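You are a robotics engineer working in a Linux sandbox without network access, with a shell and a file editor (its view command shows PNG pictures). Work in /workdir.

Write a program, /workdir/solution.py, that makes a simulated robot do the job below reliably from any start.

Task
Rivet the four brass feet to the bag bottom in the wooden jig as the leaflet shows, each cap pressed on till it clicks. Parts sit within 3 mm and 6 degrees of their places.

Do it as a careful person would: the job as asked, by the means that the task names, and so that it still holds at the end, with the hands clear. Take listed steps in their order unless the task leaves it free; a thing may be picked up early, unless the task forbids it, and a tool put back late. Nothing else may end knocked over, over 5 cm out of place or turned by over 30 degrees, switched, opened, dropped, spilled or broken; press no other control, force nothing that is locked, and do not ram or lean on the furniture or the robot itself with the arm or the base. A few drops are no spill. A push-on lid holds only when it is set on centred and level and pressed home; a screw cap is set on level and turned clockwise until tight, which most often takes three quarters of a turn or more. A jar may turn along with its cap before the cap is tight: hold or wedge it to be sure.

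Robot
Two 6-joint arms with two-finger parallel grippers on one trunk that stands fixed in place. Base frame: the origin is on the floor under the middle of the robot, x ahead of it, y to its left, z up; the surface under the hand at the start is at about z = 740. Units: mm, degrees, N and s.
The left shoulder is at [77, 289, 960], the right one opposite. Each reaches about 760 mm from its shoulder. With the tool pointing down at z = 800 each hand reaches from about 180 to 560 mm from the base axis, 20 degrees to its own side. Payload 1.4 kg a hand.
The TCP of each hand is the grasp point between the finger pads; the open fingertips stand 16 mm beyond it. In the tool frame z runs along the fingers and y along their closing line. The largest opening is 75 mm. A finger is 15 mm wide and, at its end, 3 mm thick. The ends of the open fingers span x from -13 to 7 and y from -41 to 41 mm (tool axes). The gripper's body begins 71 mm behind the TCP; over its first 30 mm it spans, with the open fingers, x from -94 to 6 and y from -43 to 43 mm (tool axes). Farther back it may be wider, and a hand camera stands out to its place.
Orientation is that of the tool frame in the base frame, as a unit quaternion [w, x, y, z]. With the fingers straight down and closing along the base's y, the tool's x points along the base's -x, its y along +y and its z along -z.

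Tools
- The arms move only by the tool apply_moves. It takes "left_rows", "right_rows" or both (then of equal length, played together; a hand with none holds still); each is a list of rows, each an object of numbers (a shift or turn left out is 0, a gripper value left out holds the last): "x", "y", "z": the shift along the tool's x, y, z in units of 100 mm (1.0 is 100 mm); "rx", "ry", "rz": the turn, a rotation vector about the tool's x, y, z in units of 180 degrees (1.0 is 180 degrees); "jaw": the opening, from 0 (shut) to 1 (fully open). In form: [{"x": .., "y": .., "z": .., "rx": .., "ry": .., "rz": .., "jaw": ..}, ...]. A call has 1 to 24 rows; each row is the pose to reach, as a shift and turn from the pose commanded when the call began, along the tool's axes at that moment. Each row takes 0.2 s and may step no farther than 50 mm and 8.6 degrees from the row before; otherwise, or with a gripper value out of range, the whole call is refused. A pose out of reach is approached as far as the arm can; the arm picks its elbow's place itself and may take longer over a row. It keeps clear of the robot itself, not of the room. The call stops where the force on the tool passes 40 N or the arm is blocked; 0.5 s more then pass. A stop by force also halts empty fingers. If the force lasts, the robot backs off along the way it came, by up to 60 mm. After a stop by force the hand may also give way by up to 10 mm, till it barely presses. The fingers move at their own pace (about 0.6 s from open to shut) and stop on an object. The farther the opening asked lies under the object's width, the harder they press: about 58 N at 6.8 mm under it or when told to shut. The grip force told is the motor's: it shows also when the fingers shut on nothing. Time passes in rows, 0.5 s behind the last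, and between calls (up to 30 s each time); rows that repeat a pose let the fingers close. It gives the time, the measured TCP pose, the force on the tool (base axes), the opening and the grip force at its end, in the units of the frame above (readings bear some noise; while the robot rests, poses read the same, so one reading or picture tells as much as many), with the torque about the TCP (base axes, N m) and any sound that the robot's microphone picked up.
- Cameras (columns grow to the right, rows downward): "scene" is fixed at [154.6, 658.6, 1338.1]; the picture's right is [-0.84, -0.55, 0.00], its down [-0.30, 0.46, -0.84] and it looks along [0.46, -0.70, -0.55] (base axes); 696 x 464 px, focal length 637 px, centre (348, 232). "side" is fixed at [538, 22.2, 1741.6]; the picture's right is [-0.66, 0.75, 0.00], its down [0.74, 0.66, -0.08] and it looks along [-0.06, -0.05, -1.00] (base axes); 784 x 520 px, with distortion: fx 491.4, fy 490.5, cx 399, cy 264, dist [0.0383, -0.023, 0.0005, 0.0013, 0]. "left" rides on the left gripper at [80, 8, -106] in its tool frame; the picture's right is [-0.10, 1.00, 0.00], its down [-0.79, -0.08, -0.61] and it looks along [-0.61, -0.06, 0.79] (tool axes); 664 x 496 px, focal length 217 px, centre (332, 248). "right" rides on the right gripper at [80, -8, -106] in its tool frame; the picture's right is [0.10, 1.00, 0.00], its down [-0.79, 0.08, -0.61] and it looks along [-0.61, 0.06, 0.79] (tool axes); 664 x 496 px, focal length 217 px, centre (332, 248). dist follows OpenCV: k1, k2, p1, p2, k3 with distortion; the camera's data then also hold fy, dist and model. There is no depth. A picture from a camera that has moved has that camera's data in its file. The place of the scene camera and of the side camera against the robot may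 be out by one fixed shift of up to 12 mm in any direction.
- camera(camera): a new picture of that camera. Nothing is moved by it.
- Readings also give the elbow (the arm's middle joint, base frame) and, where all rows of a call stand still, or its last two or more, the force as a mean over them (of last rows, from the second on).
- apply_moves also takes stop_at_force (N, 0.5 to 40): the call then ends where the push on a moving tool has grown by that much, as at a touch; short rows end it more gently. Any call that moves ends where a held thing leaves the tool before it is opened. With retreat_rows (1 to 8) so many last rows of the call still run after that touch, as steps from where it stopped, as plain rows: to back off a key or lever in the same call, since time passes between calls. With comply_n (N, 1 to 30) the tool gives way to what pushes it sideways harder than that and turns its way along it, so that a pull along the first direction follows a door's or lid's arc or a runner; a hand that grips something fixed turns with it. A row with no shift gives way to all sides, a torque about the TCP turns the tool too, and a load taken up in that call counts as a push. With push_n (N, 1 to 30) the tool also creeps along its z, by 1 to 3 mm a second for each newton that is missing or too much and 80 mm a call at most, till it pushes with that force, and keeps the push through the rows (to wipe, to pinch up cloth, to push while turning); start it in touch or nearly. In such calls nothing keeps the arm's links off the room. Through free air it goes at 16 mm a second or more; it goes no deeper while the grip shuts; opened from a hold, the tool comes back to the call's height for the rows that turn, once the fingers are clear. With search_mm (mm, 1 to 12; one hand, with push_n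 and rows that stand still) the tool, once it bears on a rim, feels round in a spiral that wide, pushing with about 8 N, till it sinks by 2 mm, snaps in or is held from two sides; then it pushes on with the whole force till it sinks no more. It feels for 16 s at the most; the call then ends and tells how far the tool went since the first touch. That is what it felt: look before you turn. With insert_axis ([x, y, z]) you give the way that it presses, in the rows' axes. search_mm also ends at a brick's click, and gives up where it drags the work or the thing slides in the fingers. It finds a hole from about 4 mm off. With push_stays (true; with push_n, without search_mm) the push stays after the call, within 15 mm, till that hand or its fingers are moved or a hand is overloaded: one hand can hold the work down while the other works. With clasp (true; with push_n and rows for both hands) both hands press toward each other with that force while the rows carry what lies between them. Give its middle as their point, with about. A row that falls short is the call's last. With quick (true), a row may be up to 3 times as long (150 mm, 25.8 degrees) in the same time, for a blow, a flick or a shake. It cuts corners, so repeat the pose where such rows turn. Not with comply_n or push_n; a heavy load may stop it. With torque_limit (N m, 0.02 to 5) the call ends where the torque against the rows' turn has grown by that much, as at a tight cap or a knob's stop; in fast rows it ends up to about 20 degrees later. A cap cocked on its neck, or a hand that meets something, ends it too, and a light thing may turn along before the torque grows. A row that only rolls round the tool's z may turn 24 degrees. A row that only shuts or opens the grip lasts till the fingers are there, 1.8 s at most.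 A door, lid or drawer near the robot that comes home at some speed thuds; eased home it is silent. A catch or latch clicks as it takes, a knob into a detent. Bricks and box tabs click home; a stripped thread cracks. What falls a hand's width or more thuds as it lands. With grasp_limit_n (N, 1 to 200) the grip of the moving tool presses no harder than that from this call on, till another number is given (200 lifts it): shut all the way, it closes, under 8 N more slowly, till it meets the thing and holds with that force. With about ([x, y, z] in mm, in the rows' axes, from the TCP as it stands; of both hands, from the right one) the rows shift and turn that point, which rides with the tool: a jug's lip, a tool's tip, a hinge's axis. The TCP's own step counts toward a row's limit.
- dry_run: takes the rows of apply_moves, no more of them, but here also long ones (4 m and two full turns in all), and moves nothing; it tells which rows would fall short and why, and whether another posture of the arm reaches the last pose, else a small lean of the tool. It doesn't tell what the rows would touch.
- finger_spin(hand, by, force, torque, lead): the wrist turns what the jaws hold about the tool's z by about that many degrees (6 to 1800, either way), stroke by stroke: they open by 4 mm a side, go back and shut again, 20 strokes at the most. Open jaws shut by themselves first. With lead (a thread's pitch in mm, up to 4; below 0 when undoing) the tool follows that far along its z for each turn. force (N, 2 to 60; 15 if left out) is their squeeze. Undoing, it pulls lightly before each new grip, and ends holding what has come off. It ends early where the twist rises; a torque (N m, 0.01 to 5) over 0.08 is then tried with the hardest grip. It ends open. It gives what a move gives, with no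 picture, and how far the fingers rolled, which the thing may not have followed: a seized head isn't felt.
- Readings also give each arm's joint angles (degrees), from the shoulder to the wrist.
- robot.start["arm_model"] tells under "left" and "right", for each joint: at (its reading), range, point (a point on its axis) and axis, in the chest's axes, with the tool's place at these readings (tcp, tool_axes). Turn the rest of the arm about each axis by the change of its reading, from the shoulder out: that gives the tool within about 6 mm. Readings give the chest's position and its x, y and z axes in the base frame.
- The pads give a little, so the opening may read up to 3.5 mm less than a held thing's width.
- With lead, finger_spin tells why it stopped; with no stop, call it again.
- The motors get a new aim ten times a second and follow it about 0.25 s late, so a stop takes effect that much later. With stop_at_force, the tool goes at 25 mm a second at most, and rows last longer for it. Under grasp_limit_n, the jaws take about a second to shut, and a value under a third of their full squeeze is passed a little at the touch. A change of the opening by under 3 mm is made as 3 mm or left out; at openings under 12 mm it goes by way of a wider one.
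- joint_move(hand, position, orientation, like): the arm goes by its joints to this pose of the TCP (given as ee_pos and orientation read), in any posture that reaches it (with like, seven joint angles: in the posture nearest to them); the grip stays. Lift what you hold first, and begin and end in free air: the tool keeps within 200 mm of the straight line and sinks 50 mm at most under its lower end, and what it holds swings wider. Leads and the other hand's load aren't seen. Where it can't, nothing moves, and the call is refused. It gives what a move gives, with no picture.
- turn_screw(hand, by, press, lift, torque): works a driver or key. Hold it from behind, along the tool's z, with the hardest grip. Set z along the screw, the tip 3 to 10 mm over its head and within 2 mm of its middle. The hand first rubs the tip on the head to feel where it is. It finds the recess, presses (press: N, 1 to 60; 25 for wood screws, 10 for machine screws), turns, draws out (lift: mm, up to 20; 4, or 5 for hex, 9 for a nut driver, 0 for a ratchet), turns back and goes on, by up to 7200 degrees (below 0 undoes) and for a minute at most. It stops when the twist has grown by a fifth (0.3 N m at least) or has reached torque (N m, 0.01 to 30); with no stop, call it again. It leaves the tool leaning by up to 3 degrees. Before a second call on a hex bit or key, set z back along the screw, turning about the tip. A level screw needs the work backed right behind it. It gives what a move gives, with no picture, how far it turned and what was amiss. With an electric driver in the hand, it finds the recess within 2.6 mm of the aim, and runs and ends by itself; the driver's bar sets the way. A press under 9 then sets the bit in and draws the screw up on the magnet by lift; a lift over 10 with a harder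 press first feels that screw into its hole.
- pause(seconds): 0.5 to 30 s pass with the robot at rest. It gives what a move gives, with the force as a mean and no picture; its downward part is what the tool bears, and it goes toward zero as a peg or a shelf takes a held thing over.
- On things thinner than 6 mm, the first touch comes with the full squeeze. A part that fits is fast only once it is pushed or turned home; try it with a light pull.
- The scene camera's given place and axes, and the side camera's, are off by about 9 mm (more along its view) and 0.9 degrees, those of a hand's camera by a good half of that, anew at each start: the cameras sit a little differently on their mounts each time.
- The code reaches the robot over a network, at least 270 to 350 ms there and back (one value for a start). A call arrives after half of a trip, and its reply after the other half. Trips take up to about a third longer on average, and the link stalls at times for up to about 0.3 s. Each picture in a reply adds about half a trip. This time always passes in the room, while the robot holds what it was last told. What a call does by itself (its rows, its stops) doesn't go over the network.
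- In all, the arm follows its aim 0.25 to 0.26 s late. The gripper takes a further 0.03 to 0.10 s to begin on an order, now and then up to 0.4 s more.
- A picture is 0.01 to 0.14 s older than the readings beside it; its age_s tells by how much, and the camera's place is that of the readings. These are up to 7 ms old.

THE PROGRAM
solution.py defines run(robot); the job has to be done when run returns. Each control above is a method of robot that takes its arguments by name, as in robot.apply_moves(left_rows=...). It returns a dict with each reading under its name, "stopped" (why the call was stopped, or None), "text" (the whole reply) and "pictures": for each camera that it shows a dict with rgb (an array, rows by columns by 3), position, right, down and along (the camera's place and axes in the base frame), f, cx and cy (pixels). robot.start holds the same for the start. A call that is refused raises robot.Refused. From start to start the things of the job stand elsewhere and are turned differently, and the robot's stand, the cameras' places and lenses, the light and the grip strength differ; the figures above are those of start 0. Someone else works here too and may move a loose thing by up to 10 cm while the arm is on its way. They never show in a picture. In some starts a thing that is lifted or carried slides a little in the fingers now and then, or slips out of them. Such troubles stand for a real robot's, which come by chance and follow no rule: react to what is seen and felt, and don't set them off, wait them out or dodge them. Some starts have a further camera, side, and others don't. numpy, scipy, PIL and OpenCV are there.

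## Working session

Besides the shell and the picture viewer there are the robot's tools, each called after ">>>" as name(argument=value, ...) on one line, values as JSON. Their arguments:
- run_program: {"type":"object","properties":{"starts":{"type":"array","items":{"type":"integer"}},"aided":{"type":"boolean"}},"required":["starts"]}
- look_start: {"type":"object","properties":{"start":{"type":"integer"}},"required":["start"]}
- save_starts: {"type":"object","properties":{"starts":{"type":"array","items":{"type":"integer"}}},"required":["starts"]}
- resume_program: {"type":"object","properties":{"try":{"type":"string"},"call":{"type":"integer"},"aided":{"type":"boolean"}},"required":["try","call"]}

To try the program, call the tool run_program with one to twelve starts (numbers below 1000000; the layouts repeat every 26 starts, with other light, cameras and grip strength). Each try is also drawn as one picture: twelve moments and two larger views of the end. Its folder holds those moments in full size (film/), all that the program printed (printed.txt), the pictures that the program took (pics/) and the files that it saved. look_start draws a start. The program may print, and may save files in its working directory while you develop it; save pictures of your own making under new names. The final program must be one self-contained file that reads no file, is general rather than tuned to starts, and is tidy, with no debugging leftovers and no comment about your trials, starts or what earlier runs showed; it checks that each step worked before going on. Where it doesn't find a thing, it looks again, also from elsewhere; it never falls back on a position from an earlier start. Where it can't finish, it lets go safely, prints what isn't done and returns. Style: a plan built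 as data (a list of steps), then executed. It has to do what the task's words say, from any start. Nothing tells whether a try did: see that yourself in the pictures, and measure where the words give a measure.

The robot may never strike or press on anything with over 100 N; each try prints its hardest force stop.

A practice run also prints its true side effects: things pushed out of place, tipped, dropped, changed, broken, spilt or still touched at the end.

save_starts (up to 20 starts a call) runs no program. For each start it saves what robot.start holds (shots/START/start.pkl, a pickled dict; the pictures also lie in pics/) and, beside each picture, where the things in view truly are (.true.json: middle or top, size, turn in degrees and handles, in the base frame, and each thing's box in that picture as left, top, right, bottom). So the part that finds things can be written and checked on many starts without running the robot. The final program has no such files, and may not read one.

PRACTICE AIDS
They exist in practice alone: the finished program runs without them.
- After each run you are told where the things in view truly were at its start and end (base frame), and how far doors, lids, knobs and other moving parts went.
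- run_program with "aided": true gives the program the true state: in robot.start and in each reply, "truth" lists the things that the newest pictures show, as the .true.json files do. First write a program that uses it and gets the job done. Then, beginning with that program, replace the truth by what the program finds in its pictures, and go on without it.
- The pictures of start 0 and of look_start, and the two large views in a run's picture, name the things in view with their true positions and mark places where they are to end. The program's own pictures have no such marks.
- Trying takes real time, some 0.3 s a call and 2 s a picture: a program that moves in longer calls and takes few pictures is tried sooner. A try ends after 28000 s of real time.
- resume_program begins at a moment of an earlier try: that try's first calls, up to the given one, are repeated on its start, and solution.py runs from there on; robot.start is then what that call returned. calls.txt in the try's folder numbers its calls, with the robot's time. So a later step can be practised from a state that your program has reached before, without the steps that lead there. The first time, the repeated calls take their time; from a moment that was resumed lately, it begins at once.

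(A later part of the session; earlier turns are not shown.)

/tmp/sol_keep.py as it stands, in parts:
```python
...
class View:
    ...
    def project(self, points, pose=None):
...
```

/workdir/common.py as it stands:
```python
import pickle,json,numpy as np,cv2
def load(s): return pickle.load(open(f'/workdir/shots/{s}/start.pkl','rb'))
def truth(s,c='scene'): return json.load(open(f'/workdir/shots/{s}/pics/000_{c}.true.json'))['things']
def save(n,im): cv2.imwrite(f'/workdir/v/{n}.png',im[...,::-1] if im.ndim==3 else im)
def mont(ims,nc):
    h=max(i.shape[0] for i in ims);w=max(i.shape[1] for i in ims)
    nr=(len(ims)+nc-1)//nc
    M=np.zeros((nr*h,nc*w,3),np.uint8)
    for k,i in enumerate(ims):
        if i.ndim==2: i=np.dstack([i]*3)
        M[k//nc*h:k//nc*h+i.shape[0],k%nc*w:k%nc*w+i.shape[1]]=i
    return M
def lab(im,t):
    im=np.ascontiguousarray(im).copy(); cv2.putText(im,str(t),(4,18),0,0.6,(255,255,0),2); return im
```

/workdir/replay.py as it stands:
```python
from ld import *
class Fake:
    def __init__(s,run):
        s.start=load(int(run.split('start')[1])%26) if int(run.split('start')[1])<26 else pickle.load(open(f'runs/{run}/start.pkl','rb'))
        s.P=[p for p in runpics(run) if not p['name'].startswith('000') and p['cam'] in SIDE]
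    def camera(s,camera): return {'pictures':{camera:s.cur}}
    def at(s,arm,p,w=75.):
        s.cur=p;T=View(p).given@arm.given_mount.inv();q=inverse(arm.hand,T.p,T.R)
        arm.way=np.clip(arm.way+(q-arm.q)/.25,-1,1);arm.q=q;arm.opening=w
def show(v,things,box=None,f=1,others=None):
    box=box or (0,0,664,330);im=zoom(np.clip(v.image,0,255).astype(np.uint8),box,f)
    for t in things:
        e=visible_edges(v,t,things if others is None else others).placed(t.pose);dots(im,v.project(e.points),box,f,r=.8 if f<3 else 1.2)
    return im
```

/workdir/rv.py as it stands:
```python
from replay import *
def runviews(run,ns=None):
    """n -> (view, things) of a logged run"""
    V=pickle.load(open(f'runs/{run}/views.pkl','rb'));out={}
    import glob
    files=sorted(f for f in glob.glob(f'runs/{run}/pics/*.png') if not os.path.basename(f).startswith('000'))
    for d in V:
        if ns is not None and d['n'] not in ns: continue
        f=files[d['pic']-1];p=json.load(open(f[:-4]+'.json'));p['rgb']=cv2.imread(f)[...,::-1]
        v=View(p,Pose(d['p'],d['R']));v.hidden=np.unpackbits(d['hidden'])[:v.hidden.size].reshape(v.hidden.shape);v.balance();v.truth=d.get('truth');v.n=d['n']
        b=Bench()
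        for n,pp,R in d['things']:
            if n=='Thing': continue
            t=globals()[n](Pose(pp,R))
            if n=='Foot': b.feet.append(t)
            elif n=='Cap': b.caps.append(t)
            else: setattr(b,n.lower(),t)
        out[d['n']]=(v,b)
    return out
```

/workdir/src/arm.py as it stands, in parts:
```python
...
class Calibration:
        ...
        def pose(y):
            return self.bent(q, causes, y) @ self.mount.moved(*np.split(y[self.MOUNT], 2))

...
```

```bash
cd /workdir; grep -n "left the tool" runs/*/log.txt | cut -c1-260; echo; grep -v '^ *cam ' runs/020_start12/log.txt | grep -v -e '^ *glide' -e '^ *look' -e liftoff -e nudge -e "'position'" -e ' fit ' | cut -c1-330 | sed -n '1,150p'
```

```text
runs/018_start3/log.txt:226: CALL #122 t211 F[ 3. -1.  1.] w0.0 g43 {} stopped in row 5 (left hand): the held thing left the tool; the commanded pose is now the measured one ['stopped in row 5 (left hand): the held thing left the tool; the commanded pose is no
runs/020_start3/log.txt:269:  CALL #126 t249 F[ 2. -1. -1.] w0.0 g43 {} ['stopped in row 19 (left hand): the held thing left the tool; the commanded pose is now the measured one'] [503.7, 138.3, 796.8]

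== find the jig #0
== find the parts #3
== stand foot 1 in its pocket #36
 loose [([602.0, -293.0, 740.0], 0), ([450.0, -10.0, 740.0], 0), ([703.0, 57.0, 740.0], 0), ([590.0, 156.0, 740.0], 0)]
 TAKE right foot at [450. -10. 740.] cost 1.8 lean10 roll0 yaw45 grip [ 4.6  0.  34.6] q [41. 58. 65. 45. 89. -2.]
  CALL #43 t92 F[-2. -2.  2.] w4.6 g50 {'grasp_limit_n': 30.0} [] [430.3, 23.5, 777.4]
    load at [449.5  -9.6 740.5] tilt 0.3 grip [ 4.3  -0.13 34.05]
   load at [449.3  -9.4 762.2] tilt 0.2 grip [ 4.17 -0.11 34.08]
 PUT foot at [ 550.6 -216.7  750.2]
    load at [ 551.4 -217.1  774.7] tilt 0.1 grip [ 3.74 -0.15 34.07]
    load at [ 547.1 -218.4  758.7] tilt 0.2 grip [ 9.35 -0.03 38.97]
    load at [ 550.4 -217.2  749.7] tilt 0.2 grip [ 9.44 -0.22 39.  ]
 confirm
  !! confirm Trouble('the foot does not sit right')
 RECOVER #61 Trouble('the foot does not sit right')
 TRUTH [('tom panel', [606.0, -120.0, 755.0], -96.0, 0), ('stiffener', [692.0, -128.0, 756.0], -96.0, 0), (' bag foot', [575.0, -273.0, 754.0], 49.0, 0), (' bag foot', [579.0, 176.0, 754.0], -79.0, 0), (' bag foot', [689.0, 74.0, 754.0], -19.0, 0), (' bag foot', [520.0, -194.0, 766.0], 3.0, 43), ('rivet cap', [399.0, -101.0, 746
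 loose [([602.0, -293.0, 740.0], 0), ([545.0, -216.0, 750.0], 1), ([703.0, 57.0, 740.0], 0), ([590.0, 156.0, 740.0], 0)]
 TAKE right foot at [ 545. -216.  750.] cost 2.8 lean5 roll-1 yaw17 grip [ 2.8  0.  34.4] q [14. 58. 62. 53. 90. -2.]
  CALL #67 t127 F[ 3. -0.  2.] w4.6 g50 {'grasp_limit_n': 30.0} [] [522.3, -191.5, 788.3]
    load at [ 546.7 -217.6  750.5] tilt 0.6 grip [ 2.9  -0.07 36.69]
   load at [ 548.9 -217.5  774.9] tilt 14.0 grip [-0.14 -0.17 32.87]
 PUT foot at [ 550.6 -216.7  750.2]
    load at [ 549.6 -216.4  776.7] tilt 0.2 grip [-0.24 -0.21 32.88]
    load at [ 550.9 -216.1  762.3] tilt 0.1 grip [-0.23 -0.29 32.92]
    load at [ 551.2 -215.8  757. ] tilt 0.4 grip [-0.23 -0.35 32.95]
    load at [ 550.3 -216.3  763.8] tilt 0.1 grip [-0.31 -0.36 32.97]
    load at [ 550.5 -216.3  757. ] tilt 0.1 grip [-0.33 -0.39 33.  ]
  CALL #83 t164 F[-3. -5.  9.] w4.7 g31 {'push_n': 8.0, 'search_mm': 4.0, 'insert_axis': [-0.14, 0.04, 0.99]} ['the right tool went since the first touch: [0.5, 0.1, -1.5]'] [524.4, -181.1, 785.2]
    load at [ 551.1 -215.4  753.7] tilt 7.1 grip [-2.  -0.3 32.8]
 confirm
  !! confirm Lost('the foot is not where it was')
 RECOVER #92 Lost('the foot is not where it was')
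 TRUTH [('tom panel', [606.0, -120.0, 755.0], -96.0, 0), ('stiffener', [692.0, -128.0, 756.0], -96.0, 0), (' bag foot', [575.0, -273.0, 754.0], 49.0, 0), (' bag foot', [579.0, 176.0, 754.0], -79.0, 0), (' bag foot', [689.0, 74.0, 754.0], -19.0, 0), (' bag foot', [520.0, -170.0, 765.0], 21.0, 90), ('rivet cap', [399.0, -101.0, 74
 loose [([602.0, -293.0, 740.0], 0), ([703.0, 57.0, 740.0], 0), ([590.0, 156.0, 740.0], 0)]
 TAKE right foot at [ 602. -293.  740.] cost 1.9 lean10 roll-0 yaw0 grip [ 4.6  0.  34.6] q [ 3. 65. 51. 52. 91.  5.]
  CALL #145 t276 F[2. 1. 1.] w4.7 g29 {'grasp_limit_n': 30.0} [] [574.2, -272.4, 778.4]
    load at [ 601.8 -294.   740.7] tilt 0.1 grip [ 4.96 -0.13 35.97]
   load at [ 600.8 -294.1  760.6] tilt 0.4 grip [ 4.86 -0.1  36.01]
 PUT foot at [ 550.6 -216.7  750.2]
    load at [ 550.2 -216.   776.2] tilt 0.2 grip [ 5.94 -0.04 36.14]
    load at [ 552.8 -215.8  764.3] tilt 0.2 grip [ 4.62  0.01 36.02]
    load at [ 549.8 -217.1  750.4] tilt 0.1 grip [ 5.08 -0.05 36.08]
 confirm
 CONFIRMED foot [-0.58 -0.53  0.36] tilt 0.3
== stand foot 2 in its pocket #165
 loose [([703.0, 57.0, 740.0], 0), ([590.0, 156.0, 740.0], 0)]
 TAKE left foot at [590. 156. 740.] cost 3.1 lean25 roll0 yaw-15 grip [10.3  0.  33.9] q [14. 52. 78. 21. 88. -2.]
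  CALL #218 t402 F[-3.  0.  2.] w4.5 g50 {'grasp_limit_n': 30.0} [] [576.5, 172.3, 778.8]
    load at [591.  155.1 740. ] tilt 0.0 grip [10.65 -0.04 32.41]
   load at [590.8 155.3 758.5] tilt 0.1 grip [10.54 -0.04 32.5 ]
 PUT foot at [545.1 -66.8 750.2]
    load at [547.3 -68.2 775. ] tilt 15.0 grip [ 7.97 -0.07 34.3 ]
  !! glide Trouble('the left arm does not reach')
  !! put Trouble('the left arm does not reach')
 PUT foot at [591.  155.1 740. ]
  !! put Trouble("the foot can't be brought to its place as it is held")
 RECOVER #223 Trouble("the foot can't be brought to its place as it is held")
  CALL #224 t411 F[-1.  1.  0.] w4.7 g31 {'stop_at_force': 6.0} ["stopped in row 9 (left hand): the force on the tool changed by as much as was asked; the commanded pose now lies on the row's line, as far along as the tool got"] [520.1, -54.1, 794.8]
 TRUTH [('tom panel', [606.0, -120.0, 755.0], -96.0, 0), ('stiffener', [692.0, -128.0, 756.0], -96.0, 0), (' bag foot', [526.0, -195.0, 764.0], 63.0, 0), (' bag foot', [525.0, -44.0, 790.0], -107.0, 0), (' bag foot', [689.0, 74.0, 754.0], -19.0, 0), (' bag foot', [519.0, -169.0, 765.0], 20.0, 90), ('rivet cap', [399.0, -101.0, 7
 loose [([703.0, 57.0, 740.0], 0)]
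 TAKE left foot at [703.  57. 740.] cost 5.3 lean45 roll-0 yaw-15 grip [17.3  0.  30.3] q [21. 70. 52. 10. 92.  4.]
  CALL #283 t525 F[-0.  1.  0.] w4.7 g30 {'grasp_limit_n': 30.0} [] [679.7, 70.2, 785.0]
    load at [704.6  57.6 740.6] tilt 0.2 grip [17.03 -0.02 30.17]
   load at [703.7  58.1 759.4] tilt 0.5 grip [16.98 -0.01 30.2 ]
 PUT foot at [440. -60. 740.]
    load at [439.8 -57.5 758.9] tilt 0.1 grip [16.93  0.08 30.22]
    load at [439.9 -58.6 744.7] tilt 0.5 grip [16.83  0.09 30.3 ]
    load at [443.2 -63.4 739.6] tilt 0.8 grip [17.04  0.12 30.42]
 TAKE right foot at [440. -60. 740.] cost 2.1 lean15 roll0 yaw45 grip [ 6.5  0.  34.6] q [37. 44. 91. 28. 88. -6.]
  CALL #304 t560 F[-0.  0. -0.] w4.7 g29 {'grasp_limit_n': 30.0} [] [421.2, -29.2, 778.2]
    load at [442.6 -62.5 740.3] tilt 0.0 grip [ 7.28 -0.07 34.28]
   load at [442.9 -62.6 761.2] tilt 0.4 grip [ 7.15 -0.1  34.34]
 PUT foot at [545.1 -66.8 750.2]
    load at [544.5 -65.3 775.9] tilt 0.1 grip [ 7.09 -0.05 34.35]
    load at [545.  -64.5 770.1] tilt 0.2 grip [ 6.9  -0.07 34.37]
    load at [542.9 -60.7 767.7] tilt 1.4 grip [ 7.03 -0.04 34.41]
    load at [543.  -61.9 768.6] tilt 1.1 grip [ 7.06 -0.08 34.45]
    load at [541.4 -57.3 754.7] tilt 15.4 grip [ 7.35 -0.16 42.35]
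  CALL #326 t606 F[-2.  2.  8.] w4.7 g29 {'push_n': 8.0, 'search_mm': 4.0, 'insert_axis': [0.28, 0.02, 0.96]} ['the right tool went since the first touch: [1.0, 0.3, -0.1]'] [521.2, -33.3, 800.4]
    load at [543.6 -55.1 755.6] tilt 18.9 grip [ 7.61 -0.15 42.38]
  !! glide Trouble('the right arm does not reach')
  !! put Trouble('the right arm does not reach')
 PUT foot at [442.6 -62.5 740.3]
    load at [447.5 -71.9 746.9] tilt 11.4 grip [ 5.23 -0.   38.03]
    load at [444.4 -70.4 737.6] tilt 1.4 grip [ 5.26  0.01 38.04]
    load at [442.5 -63.3 737.1] tilt 0.3 grip [ 5.24 -0.02 38.05]
 RECOVER #347 Trouble('the right arm does not reach')
 TRUTH [('tom panel', [606.0, -120.0, 755.0], -96.0, 0), ('stiffener', [692.0, -128.0, 756.0], -96.0, 0), (' bag foot', [526.0, -195.0, 764.0], 63.0, 0), (' bag foot', [526.0, -45.0, 764.0], -102.0, 0), (' bag foot', [422.0, -39.0, 755.0], -55.0, 7), (' bag foot', [519.0, -169.0, 765.0], 20.0, 90), ('rivet cap', [399.0, -101.0, 
 loose [([443.0, -63.0, 737.0], 0)]
 TAKE right foot at [443. -63. 737.] cost 2.1 lean15 roll0 yaw45 grip [ 6.5  0.  34.6] q [37. 44. 90. 28. 88. -6.]
  CALL #401 t733 F[ 0. -0.  0.] w4.7 g30 {'grasp_limit_n': 30.0} [] [419.7, -31.2, 776.7]
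    load at [441.7 -63.1 737.6] tilt 0.4 grip [ 5.98  0.01 35.71]
   load at [440.3 -63.6 759.6] tilt 0.9 grip [ 5.82  0.09 35.7 ]
 PUT foot at [545.1 -66.8 750.2]
    load at [543.  -66.4 775.7] tilt 0.3 grip [ 5.82  0.07 35.74]
    load at [544.  -66.1 767.2] tilt 0.3 grip [ 5.59  0.07 35.74]
    load at [537.3 -67.  760.1] tilt 1.3 grip [ 5.59  0.03 35.77]
    load at [537.1 -67.2 761.4] tilt 1.3 grip [ 5.75  0.01 35.81]
    load at [538.  -66.8 753.3] tilt 13.9 grip [ 6.49 -0.12 42.65]
 confirm
 CONFIRMED foot [ 0.74  0.69 -0.02] tilt 0.3
== stand foot 3 in its pocket #430
 !! loose Trouble('a foot is missing')
 RECOVER #476 Trouble('a foot is missing')
 TRUTH [('tom panel', [606.0, -120.0, 755.0], -96.0, 0), ('stiffener', [692.0, -128.0, 756.0], -96.0, 0), (' bag foot', [526.0, -195.0, 764.0], 63.0, 0), (' bag foot', [527.0, -44.0, 764.0], -100.0, 0), (' bag foot', [486.0, -46.0, 759.0], -87.0, 90), (' bag foot', [519.0, -169.0, 765.0], 20.0, 90), ('rivet cap', [399.0, -101.0,
 !! loose Trouble('a foot is missing')
 RECOVER #522 Trouble('a foot is missing')
 TRUTH [('tom panel', [606.0, -120.0, 755.0], -96.0, 0), ('stiffener', [692.0, -128.0, 756.0], -96.0, 0), (' bag foot', [526.0, -195.0, 764.0], 63.0, 0), (' bag foot', [527.0, -44.0, 764.0], -100.0, 0), (' bag foot', [486.0, -46.0, 759.0], -87.0, 90), (' bag foot', [519.0, -169.0, 765.0], 20.0, 90), ('rivet cap', [399.0, -101.0,
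 !! loose Trouble('a foot is missing')
 RECOVER #568 Trouble('a foot is missing')
 TRUTH [('tom panel', [606.0, -120.0, 755.0], -96.0, 0), ('stiffener', [692.0, -128.0, 756.0], -96.0, 0), (' bag foot', [526.0, -195.0, 764.0], 63.0, 0), (' bag foot', [527.0, -44.0, 764.0], -100.0, 0), (' bag foot', [486.0, -46.0, 759.0], -87.0, 90), (' bag foot', [519.0, -169.0, 765.0], 20.0, 90), ('rivet cap', [399.0, -101.0,
 !! loose Trouble('a foot is missing')
 RECOVER #614 Trouble('a foot is missing')
 TRUTH [('tom panel', [606.0, -120.0, 755.0], -96.0, 0), ('stiffener', [692.0, -128.0, 756.0], -96.0, 0), (' bag foot', [526.0, -195.0, 764.0], 63.0, 0), (' bag foot', [527.0, -44.0, 764.0], -100.0, 0), (' bag foot', [486.0, -46.0, 759.0], -87.0, 90), (' bag foot', [519.0, -169.0, 765.0], 20.0, 90), ('rivet cap', [399.0, -101.0,
 !! loose Trouble('a foot is missing')
 RECOVER #660 Trouble('a foot is missing')
 TRUTH [('tom panel', [606.0, -120.0, 755.0], -96.0, 0), ('stiffener', [692.0, -128.0, 756.0], -96.0, 0), (' bag foot', [526.0, -195.0, 764.0], 63.0, 0), (' bag foot', [527.0, -44.0, 764.0], -100.0, 0), (' bag foot', [486.0, -46.0, 759.0], -87.0, 90), (' bag foot', [519.0, -169.0, 765.0], 20.0, 90), ('rivet cap', [399.0, -101.0,
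 !! loose Trouble('a foot is missing')
 RECOVER #706 Trouble('a foot is missing')
 TRUTH [('tom panel', [606.0, -120.0, 755.0], -96.0, 0), ('stiffener', [692.0, -128.0, 756.0], -96.0, 0), (' bag foot', [526.0, -195.0, 764.0], 63.0, 0), (' bag foot', [527.0, -44.0, 764.0], -100.0, 0), (' bag foot', [486.0, -46.0, 759.0], -87.0, 90), (' bag foot', [519.0, -169.0, 765.0], 20.0, 90), ('rivet cap', [399.0, -101.0,
== take the hands clear #706
TRUTH [('tom panel', [606.0, -120.0, 755.0], -96.0, 0), ('stiffener', [692.0, -128.0, 756.0], -96.0, 0), (' bag foot', [526.0, -195.0, 764.0], 63.0, 0), (' bag foot', [527.0, -44.0, 764.0], -100.0, 0), (' bag foot', [486.0, -46.0, 759.0], -87.0, 90), (' bag foot', [519.0, -169.0, 765.0], 20.0, 90), ('rivet cap', [399.0, -101.0, 
```

```bash
cd /workdir; cat > t37.py <<'E'
from rv import *
import re,glob
def holds(run):
    out=[];n=None
    for l in open(f'runs/{run}/log.txt'):
        m=re.search(r'TAKE (\w+) ([\w ]+?) at',l)
        if m: out.append([m.group(1),m.group(2),[]])
        m=re.search(r'look #(\d+)',l)
        if m: n=int(m.group(1))
        if 'load at' in l and out: out[-1][2].append(n)
    return [h for h in out if h[2]]
if __name__=='__main__':
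    for d in sorted(glob.glob('runs/01[4-9]*')+glob.glob('runs/02*')):
        run=d[5:]
        if not os.path.exists(d+'/views.pkl'): continue
        V=pickle.load(open(d+'/views.pkl','rb'))
        print(run,'truth' if V[-1].get('truth') else '',[(h[1][:4],len(h[2])) for h in holds(run)])
    t=V[-1]['truth'];print(t if not isinstance(t,dict) else t.keys())
E
OMP_NUM_THREADS=1 python t37.py | cut -c1-1800
```

```text
014_start12  [('foot', 5), ('foot', 5)]
014_start13  []
014_start14  [('foot', 5), ('foot', 5), ('foot', 5), ('foot', 5)]
014_start2  [('foot', 5), ('foot', 5), ('foot', 5), ('foot', 6), ('red ', 5), ('rest', 1)]
014_start4  [('foot', 5), ('foot', 5), ('foot', 5), ('foot', 5), ('red ', 5)]
014_start7  []
018_start10  [('foot', 6), ('foot', 5), ('foot', 5), ('foot', 5), ('red ', 2)]
018_start2  [('foot', 6)]
018_start3  [('foot', 5), ('foot', 6), ('foot', 5), ('foot', 1)]
018_start4  [('foot', 5), ('foot', 5), ('foot', 5), ('foot', 5), ('red ', 5), ('rest', 2), ('stif', 5), ('rest', 2), ('cap', 6), ('cap', 6)]
019_start10 truth [('foot', 5), ('foot', 5), ('foot', 5)]
019_start2 truth [('foot', 5), ('foot', 5), ('foot', 5), ('foot', 5), ('red ', 5), ('red ', 5), ('rest', 2), ('stif', 2)]
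019_start3 truth [('foot', 10), ('foot', 5), ('foot', 8), ('foot', 5)]
020_start12 truth [('foot', 5), ('foot', 8), ('foot', 5), ('foot', 3), ('foot', 5), ('foot', 11), ('foot', 7)]
020_start3 truth [('foot', 11), ('foot', 7), ('foot', 4)]
020_start7 truth [('foot', 7), ('foot', 7), ('foot', 5), ('foot', 6), ('foot', 7), ('foot', 7), ('foot', 6)]
[{'name': 'red bottom panel', 'centre': [545.0, -16.0, 755.0], 'size': [200.0, 58.0, 3.0], 'yaw': -91.0, 'tilt': 0, 'foot_top_z': [754.0, 757.0]}, {'name': 'bottom stiffener', 'centre': [632.0, -17.0, 756.0], 'size': [184.0, 50.0, 4.0], 'yaw': -91.0, 'tilt': 0, 'foot_top_z': [754.0, 758.0]}, {'name': 'brass bag foot', 'centre': [500.0, 265.0, 754.0], 'size': [18.0, 18.0, 29.0], 'yaw': 12.0, 'tilt': 0, 'foot_top_z': [740.0, 769.0]}, {'name': 'brass bag foot', 'centre': [312.0, 72.0, 754.0], 'size': [18.0, 18.0, 29.0], 'yaw': -166.0, 'tilt': 0, 'foot_top_z': [740.0, 769.0]}, {'name': 'brass bag foot', 'centre': [476.0, -95.0, 764.0], 'size': [18.0, 18.0, 29.0], 'yaw': 113.0, 'tilt': 0, 'foot_top_z': [750.0, 779.0]}, {'name': 'brass bag foot', 'centre': [572.0, 145.0, 754.0], 'size': [18.0, 18.0, 29.0], 'yaw': -158.0, 'tilt': 0, 'foot_top_z': [740.0, 769.0]}, {'name': 'rivet cap', 'centre': [540.0, -192.0, 746.0], 'size': [16.0, 16.0, 12.0], 'yaw': 66.0, 'tilt': 0, 'foot_top_z': [740.0, 752.0]}, {'name': 'rivet cap', 'centre': [667.0, -240.0, 746.0], 'size': [16.0, 16.0, 12.0], 'yaw': -32.0, 'tilt': 0, 'foot_top_z': [740.0, 752.0]}, {'name': 'rivet cap', 'centre': [396.0, -224.0, 746.0], 'size': [16.0, 16.0, 12.0], 'yaw': -10.0, 'tilt': 0, 'foot_top_z': [740.0, 752.0]}, {'name': 'rivet cap', 'centre': [306.0, -25.0, 746.0], 'size': [16.0, 16.0, 12.0], 'yaw': -21.0, 'tilt': 0, 'foot_top_z': [740.0, 752.0]}, {'name': 'panel rest', 'centre':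 [590.0, -17.0, 747.0], 'size': [100.0, 150.0, 14.0], 'yaw': -91.0, 'tilt': 0, 'foot_top_z': [740.0, 754.0]}, {'name': 'black cord lock plunger', 'centre': [460.0, 337.0, 763.0], 'size': [20.0, 20.0, 30.0], 'yaw': -90.0, 'tilt': 0, 'foot_top_z': [748.0, 778.0]}, {'name': 'teal cord lock plunger', 'centre': [520.0, 337.0, 763.0], 'size': [2
```

```bash
cd /workdir; cat > t38.py <<'E'
from t37 import *
from common import mont,lab
import sys
rows=[]
for run in sys.argv[1:]:
    H=[h for h in holds(run) if h[1] in('foot','cap')]
    V=runviews(run,set(n for h in H for n in h[2]))
    for h in H:
        row=[]
        for n in h[2][:8]:
            if n not in V: continue
            v,b=V[n]
            t=min(b.feet+b.caps,key=lambda t:np.linalg.norm(v.project(t.pose.p[None])[0]-(335,215))+np.linalg.norm(t.pose.p-v.pose.p))
            if not row: u=np.rint(v.project(t.pose(np.array([[0,0,10.]])))[0]).astype(int)
            im=np.clip(v.image[u[1]-26:u[1]+30,u[0]-26:u[0]+26]*1.3,0,255).astype(np.uint8)[...,::-1]
            row.append(lab(cv2.resize(im,None,fx=4,fy=4,interpolation=cv2.INTER_CUBIC),f'{run[1:3]}s{run[9:]}#{n}'))
        row+= [np.zeros_like(row[0])]*(8-len(row))
        rows+=row
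cv2.imwrite('v/m.png',mont(rows,8))
E
OMP_NUM_THREADS=1 python t38.py 019_start3 020_start3
```

```text
(no output)
```

View /workdir/v/m.png

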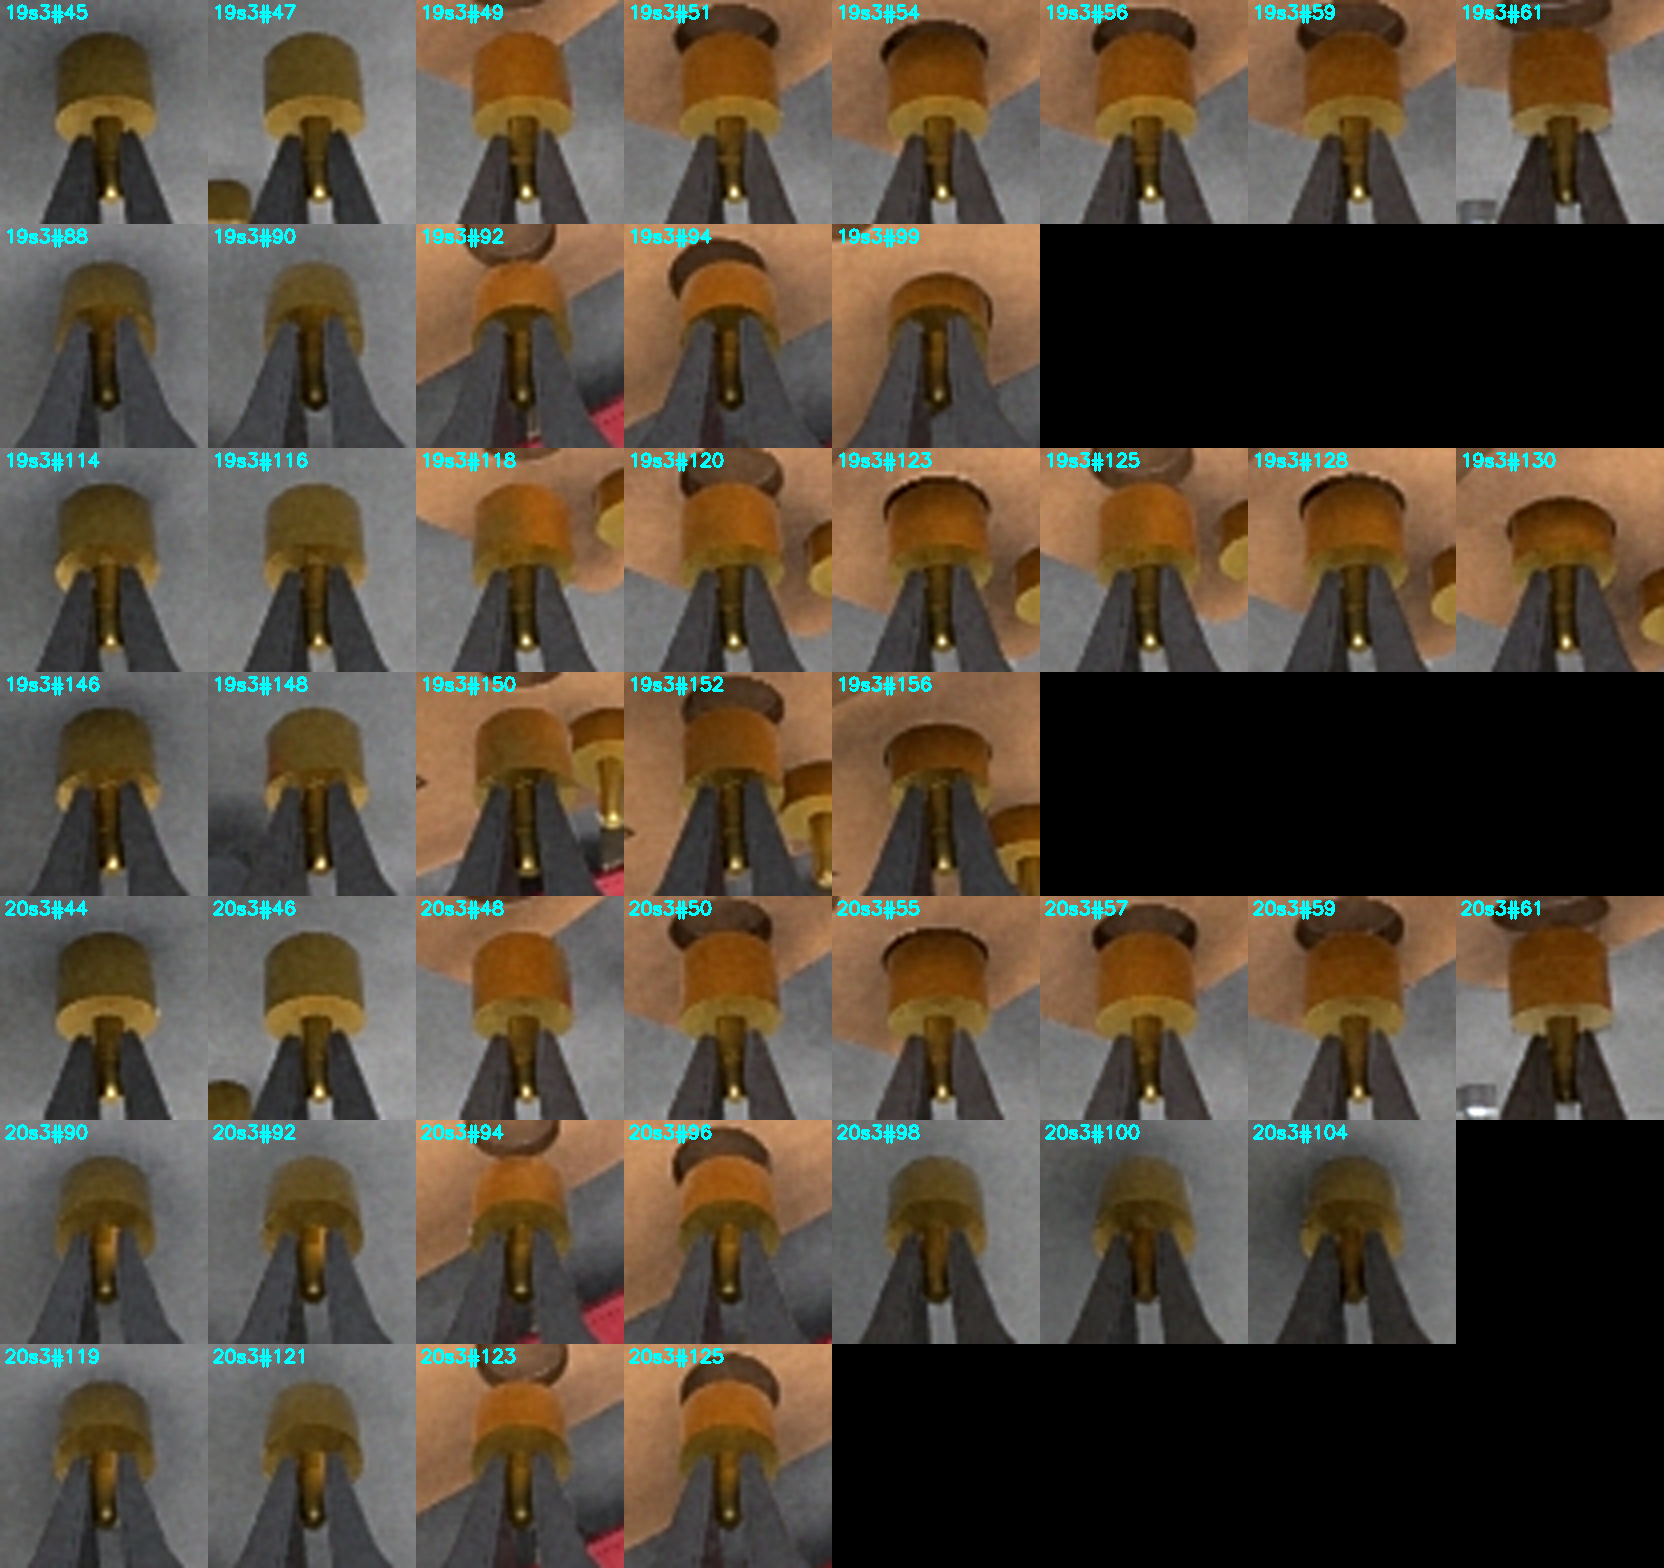

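```bash
cd /workdir; sed -i 's/fx=4,fy=4/fx=3,fy=3/; s/h\[2\]\[:8\]/h[2][:6]/; s/(8-len(row))/(6-len(row))/; s/mont(rows,8)/mont(rows,12)/' t38.py; OMP_NUM_THREADS=1 python t38.py 018_start3 020_start12 020_start7 018_start4
```

```text
(no output)
```

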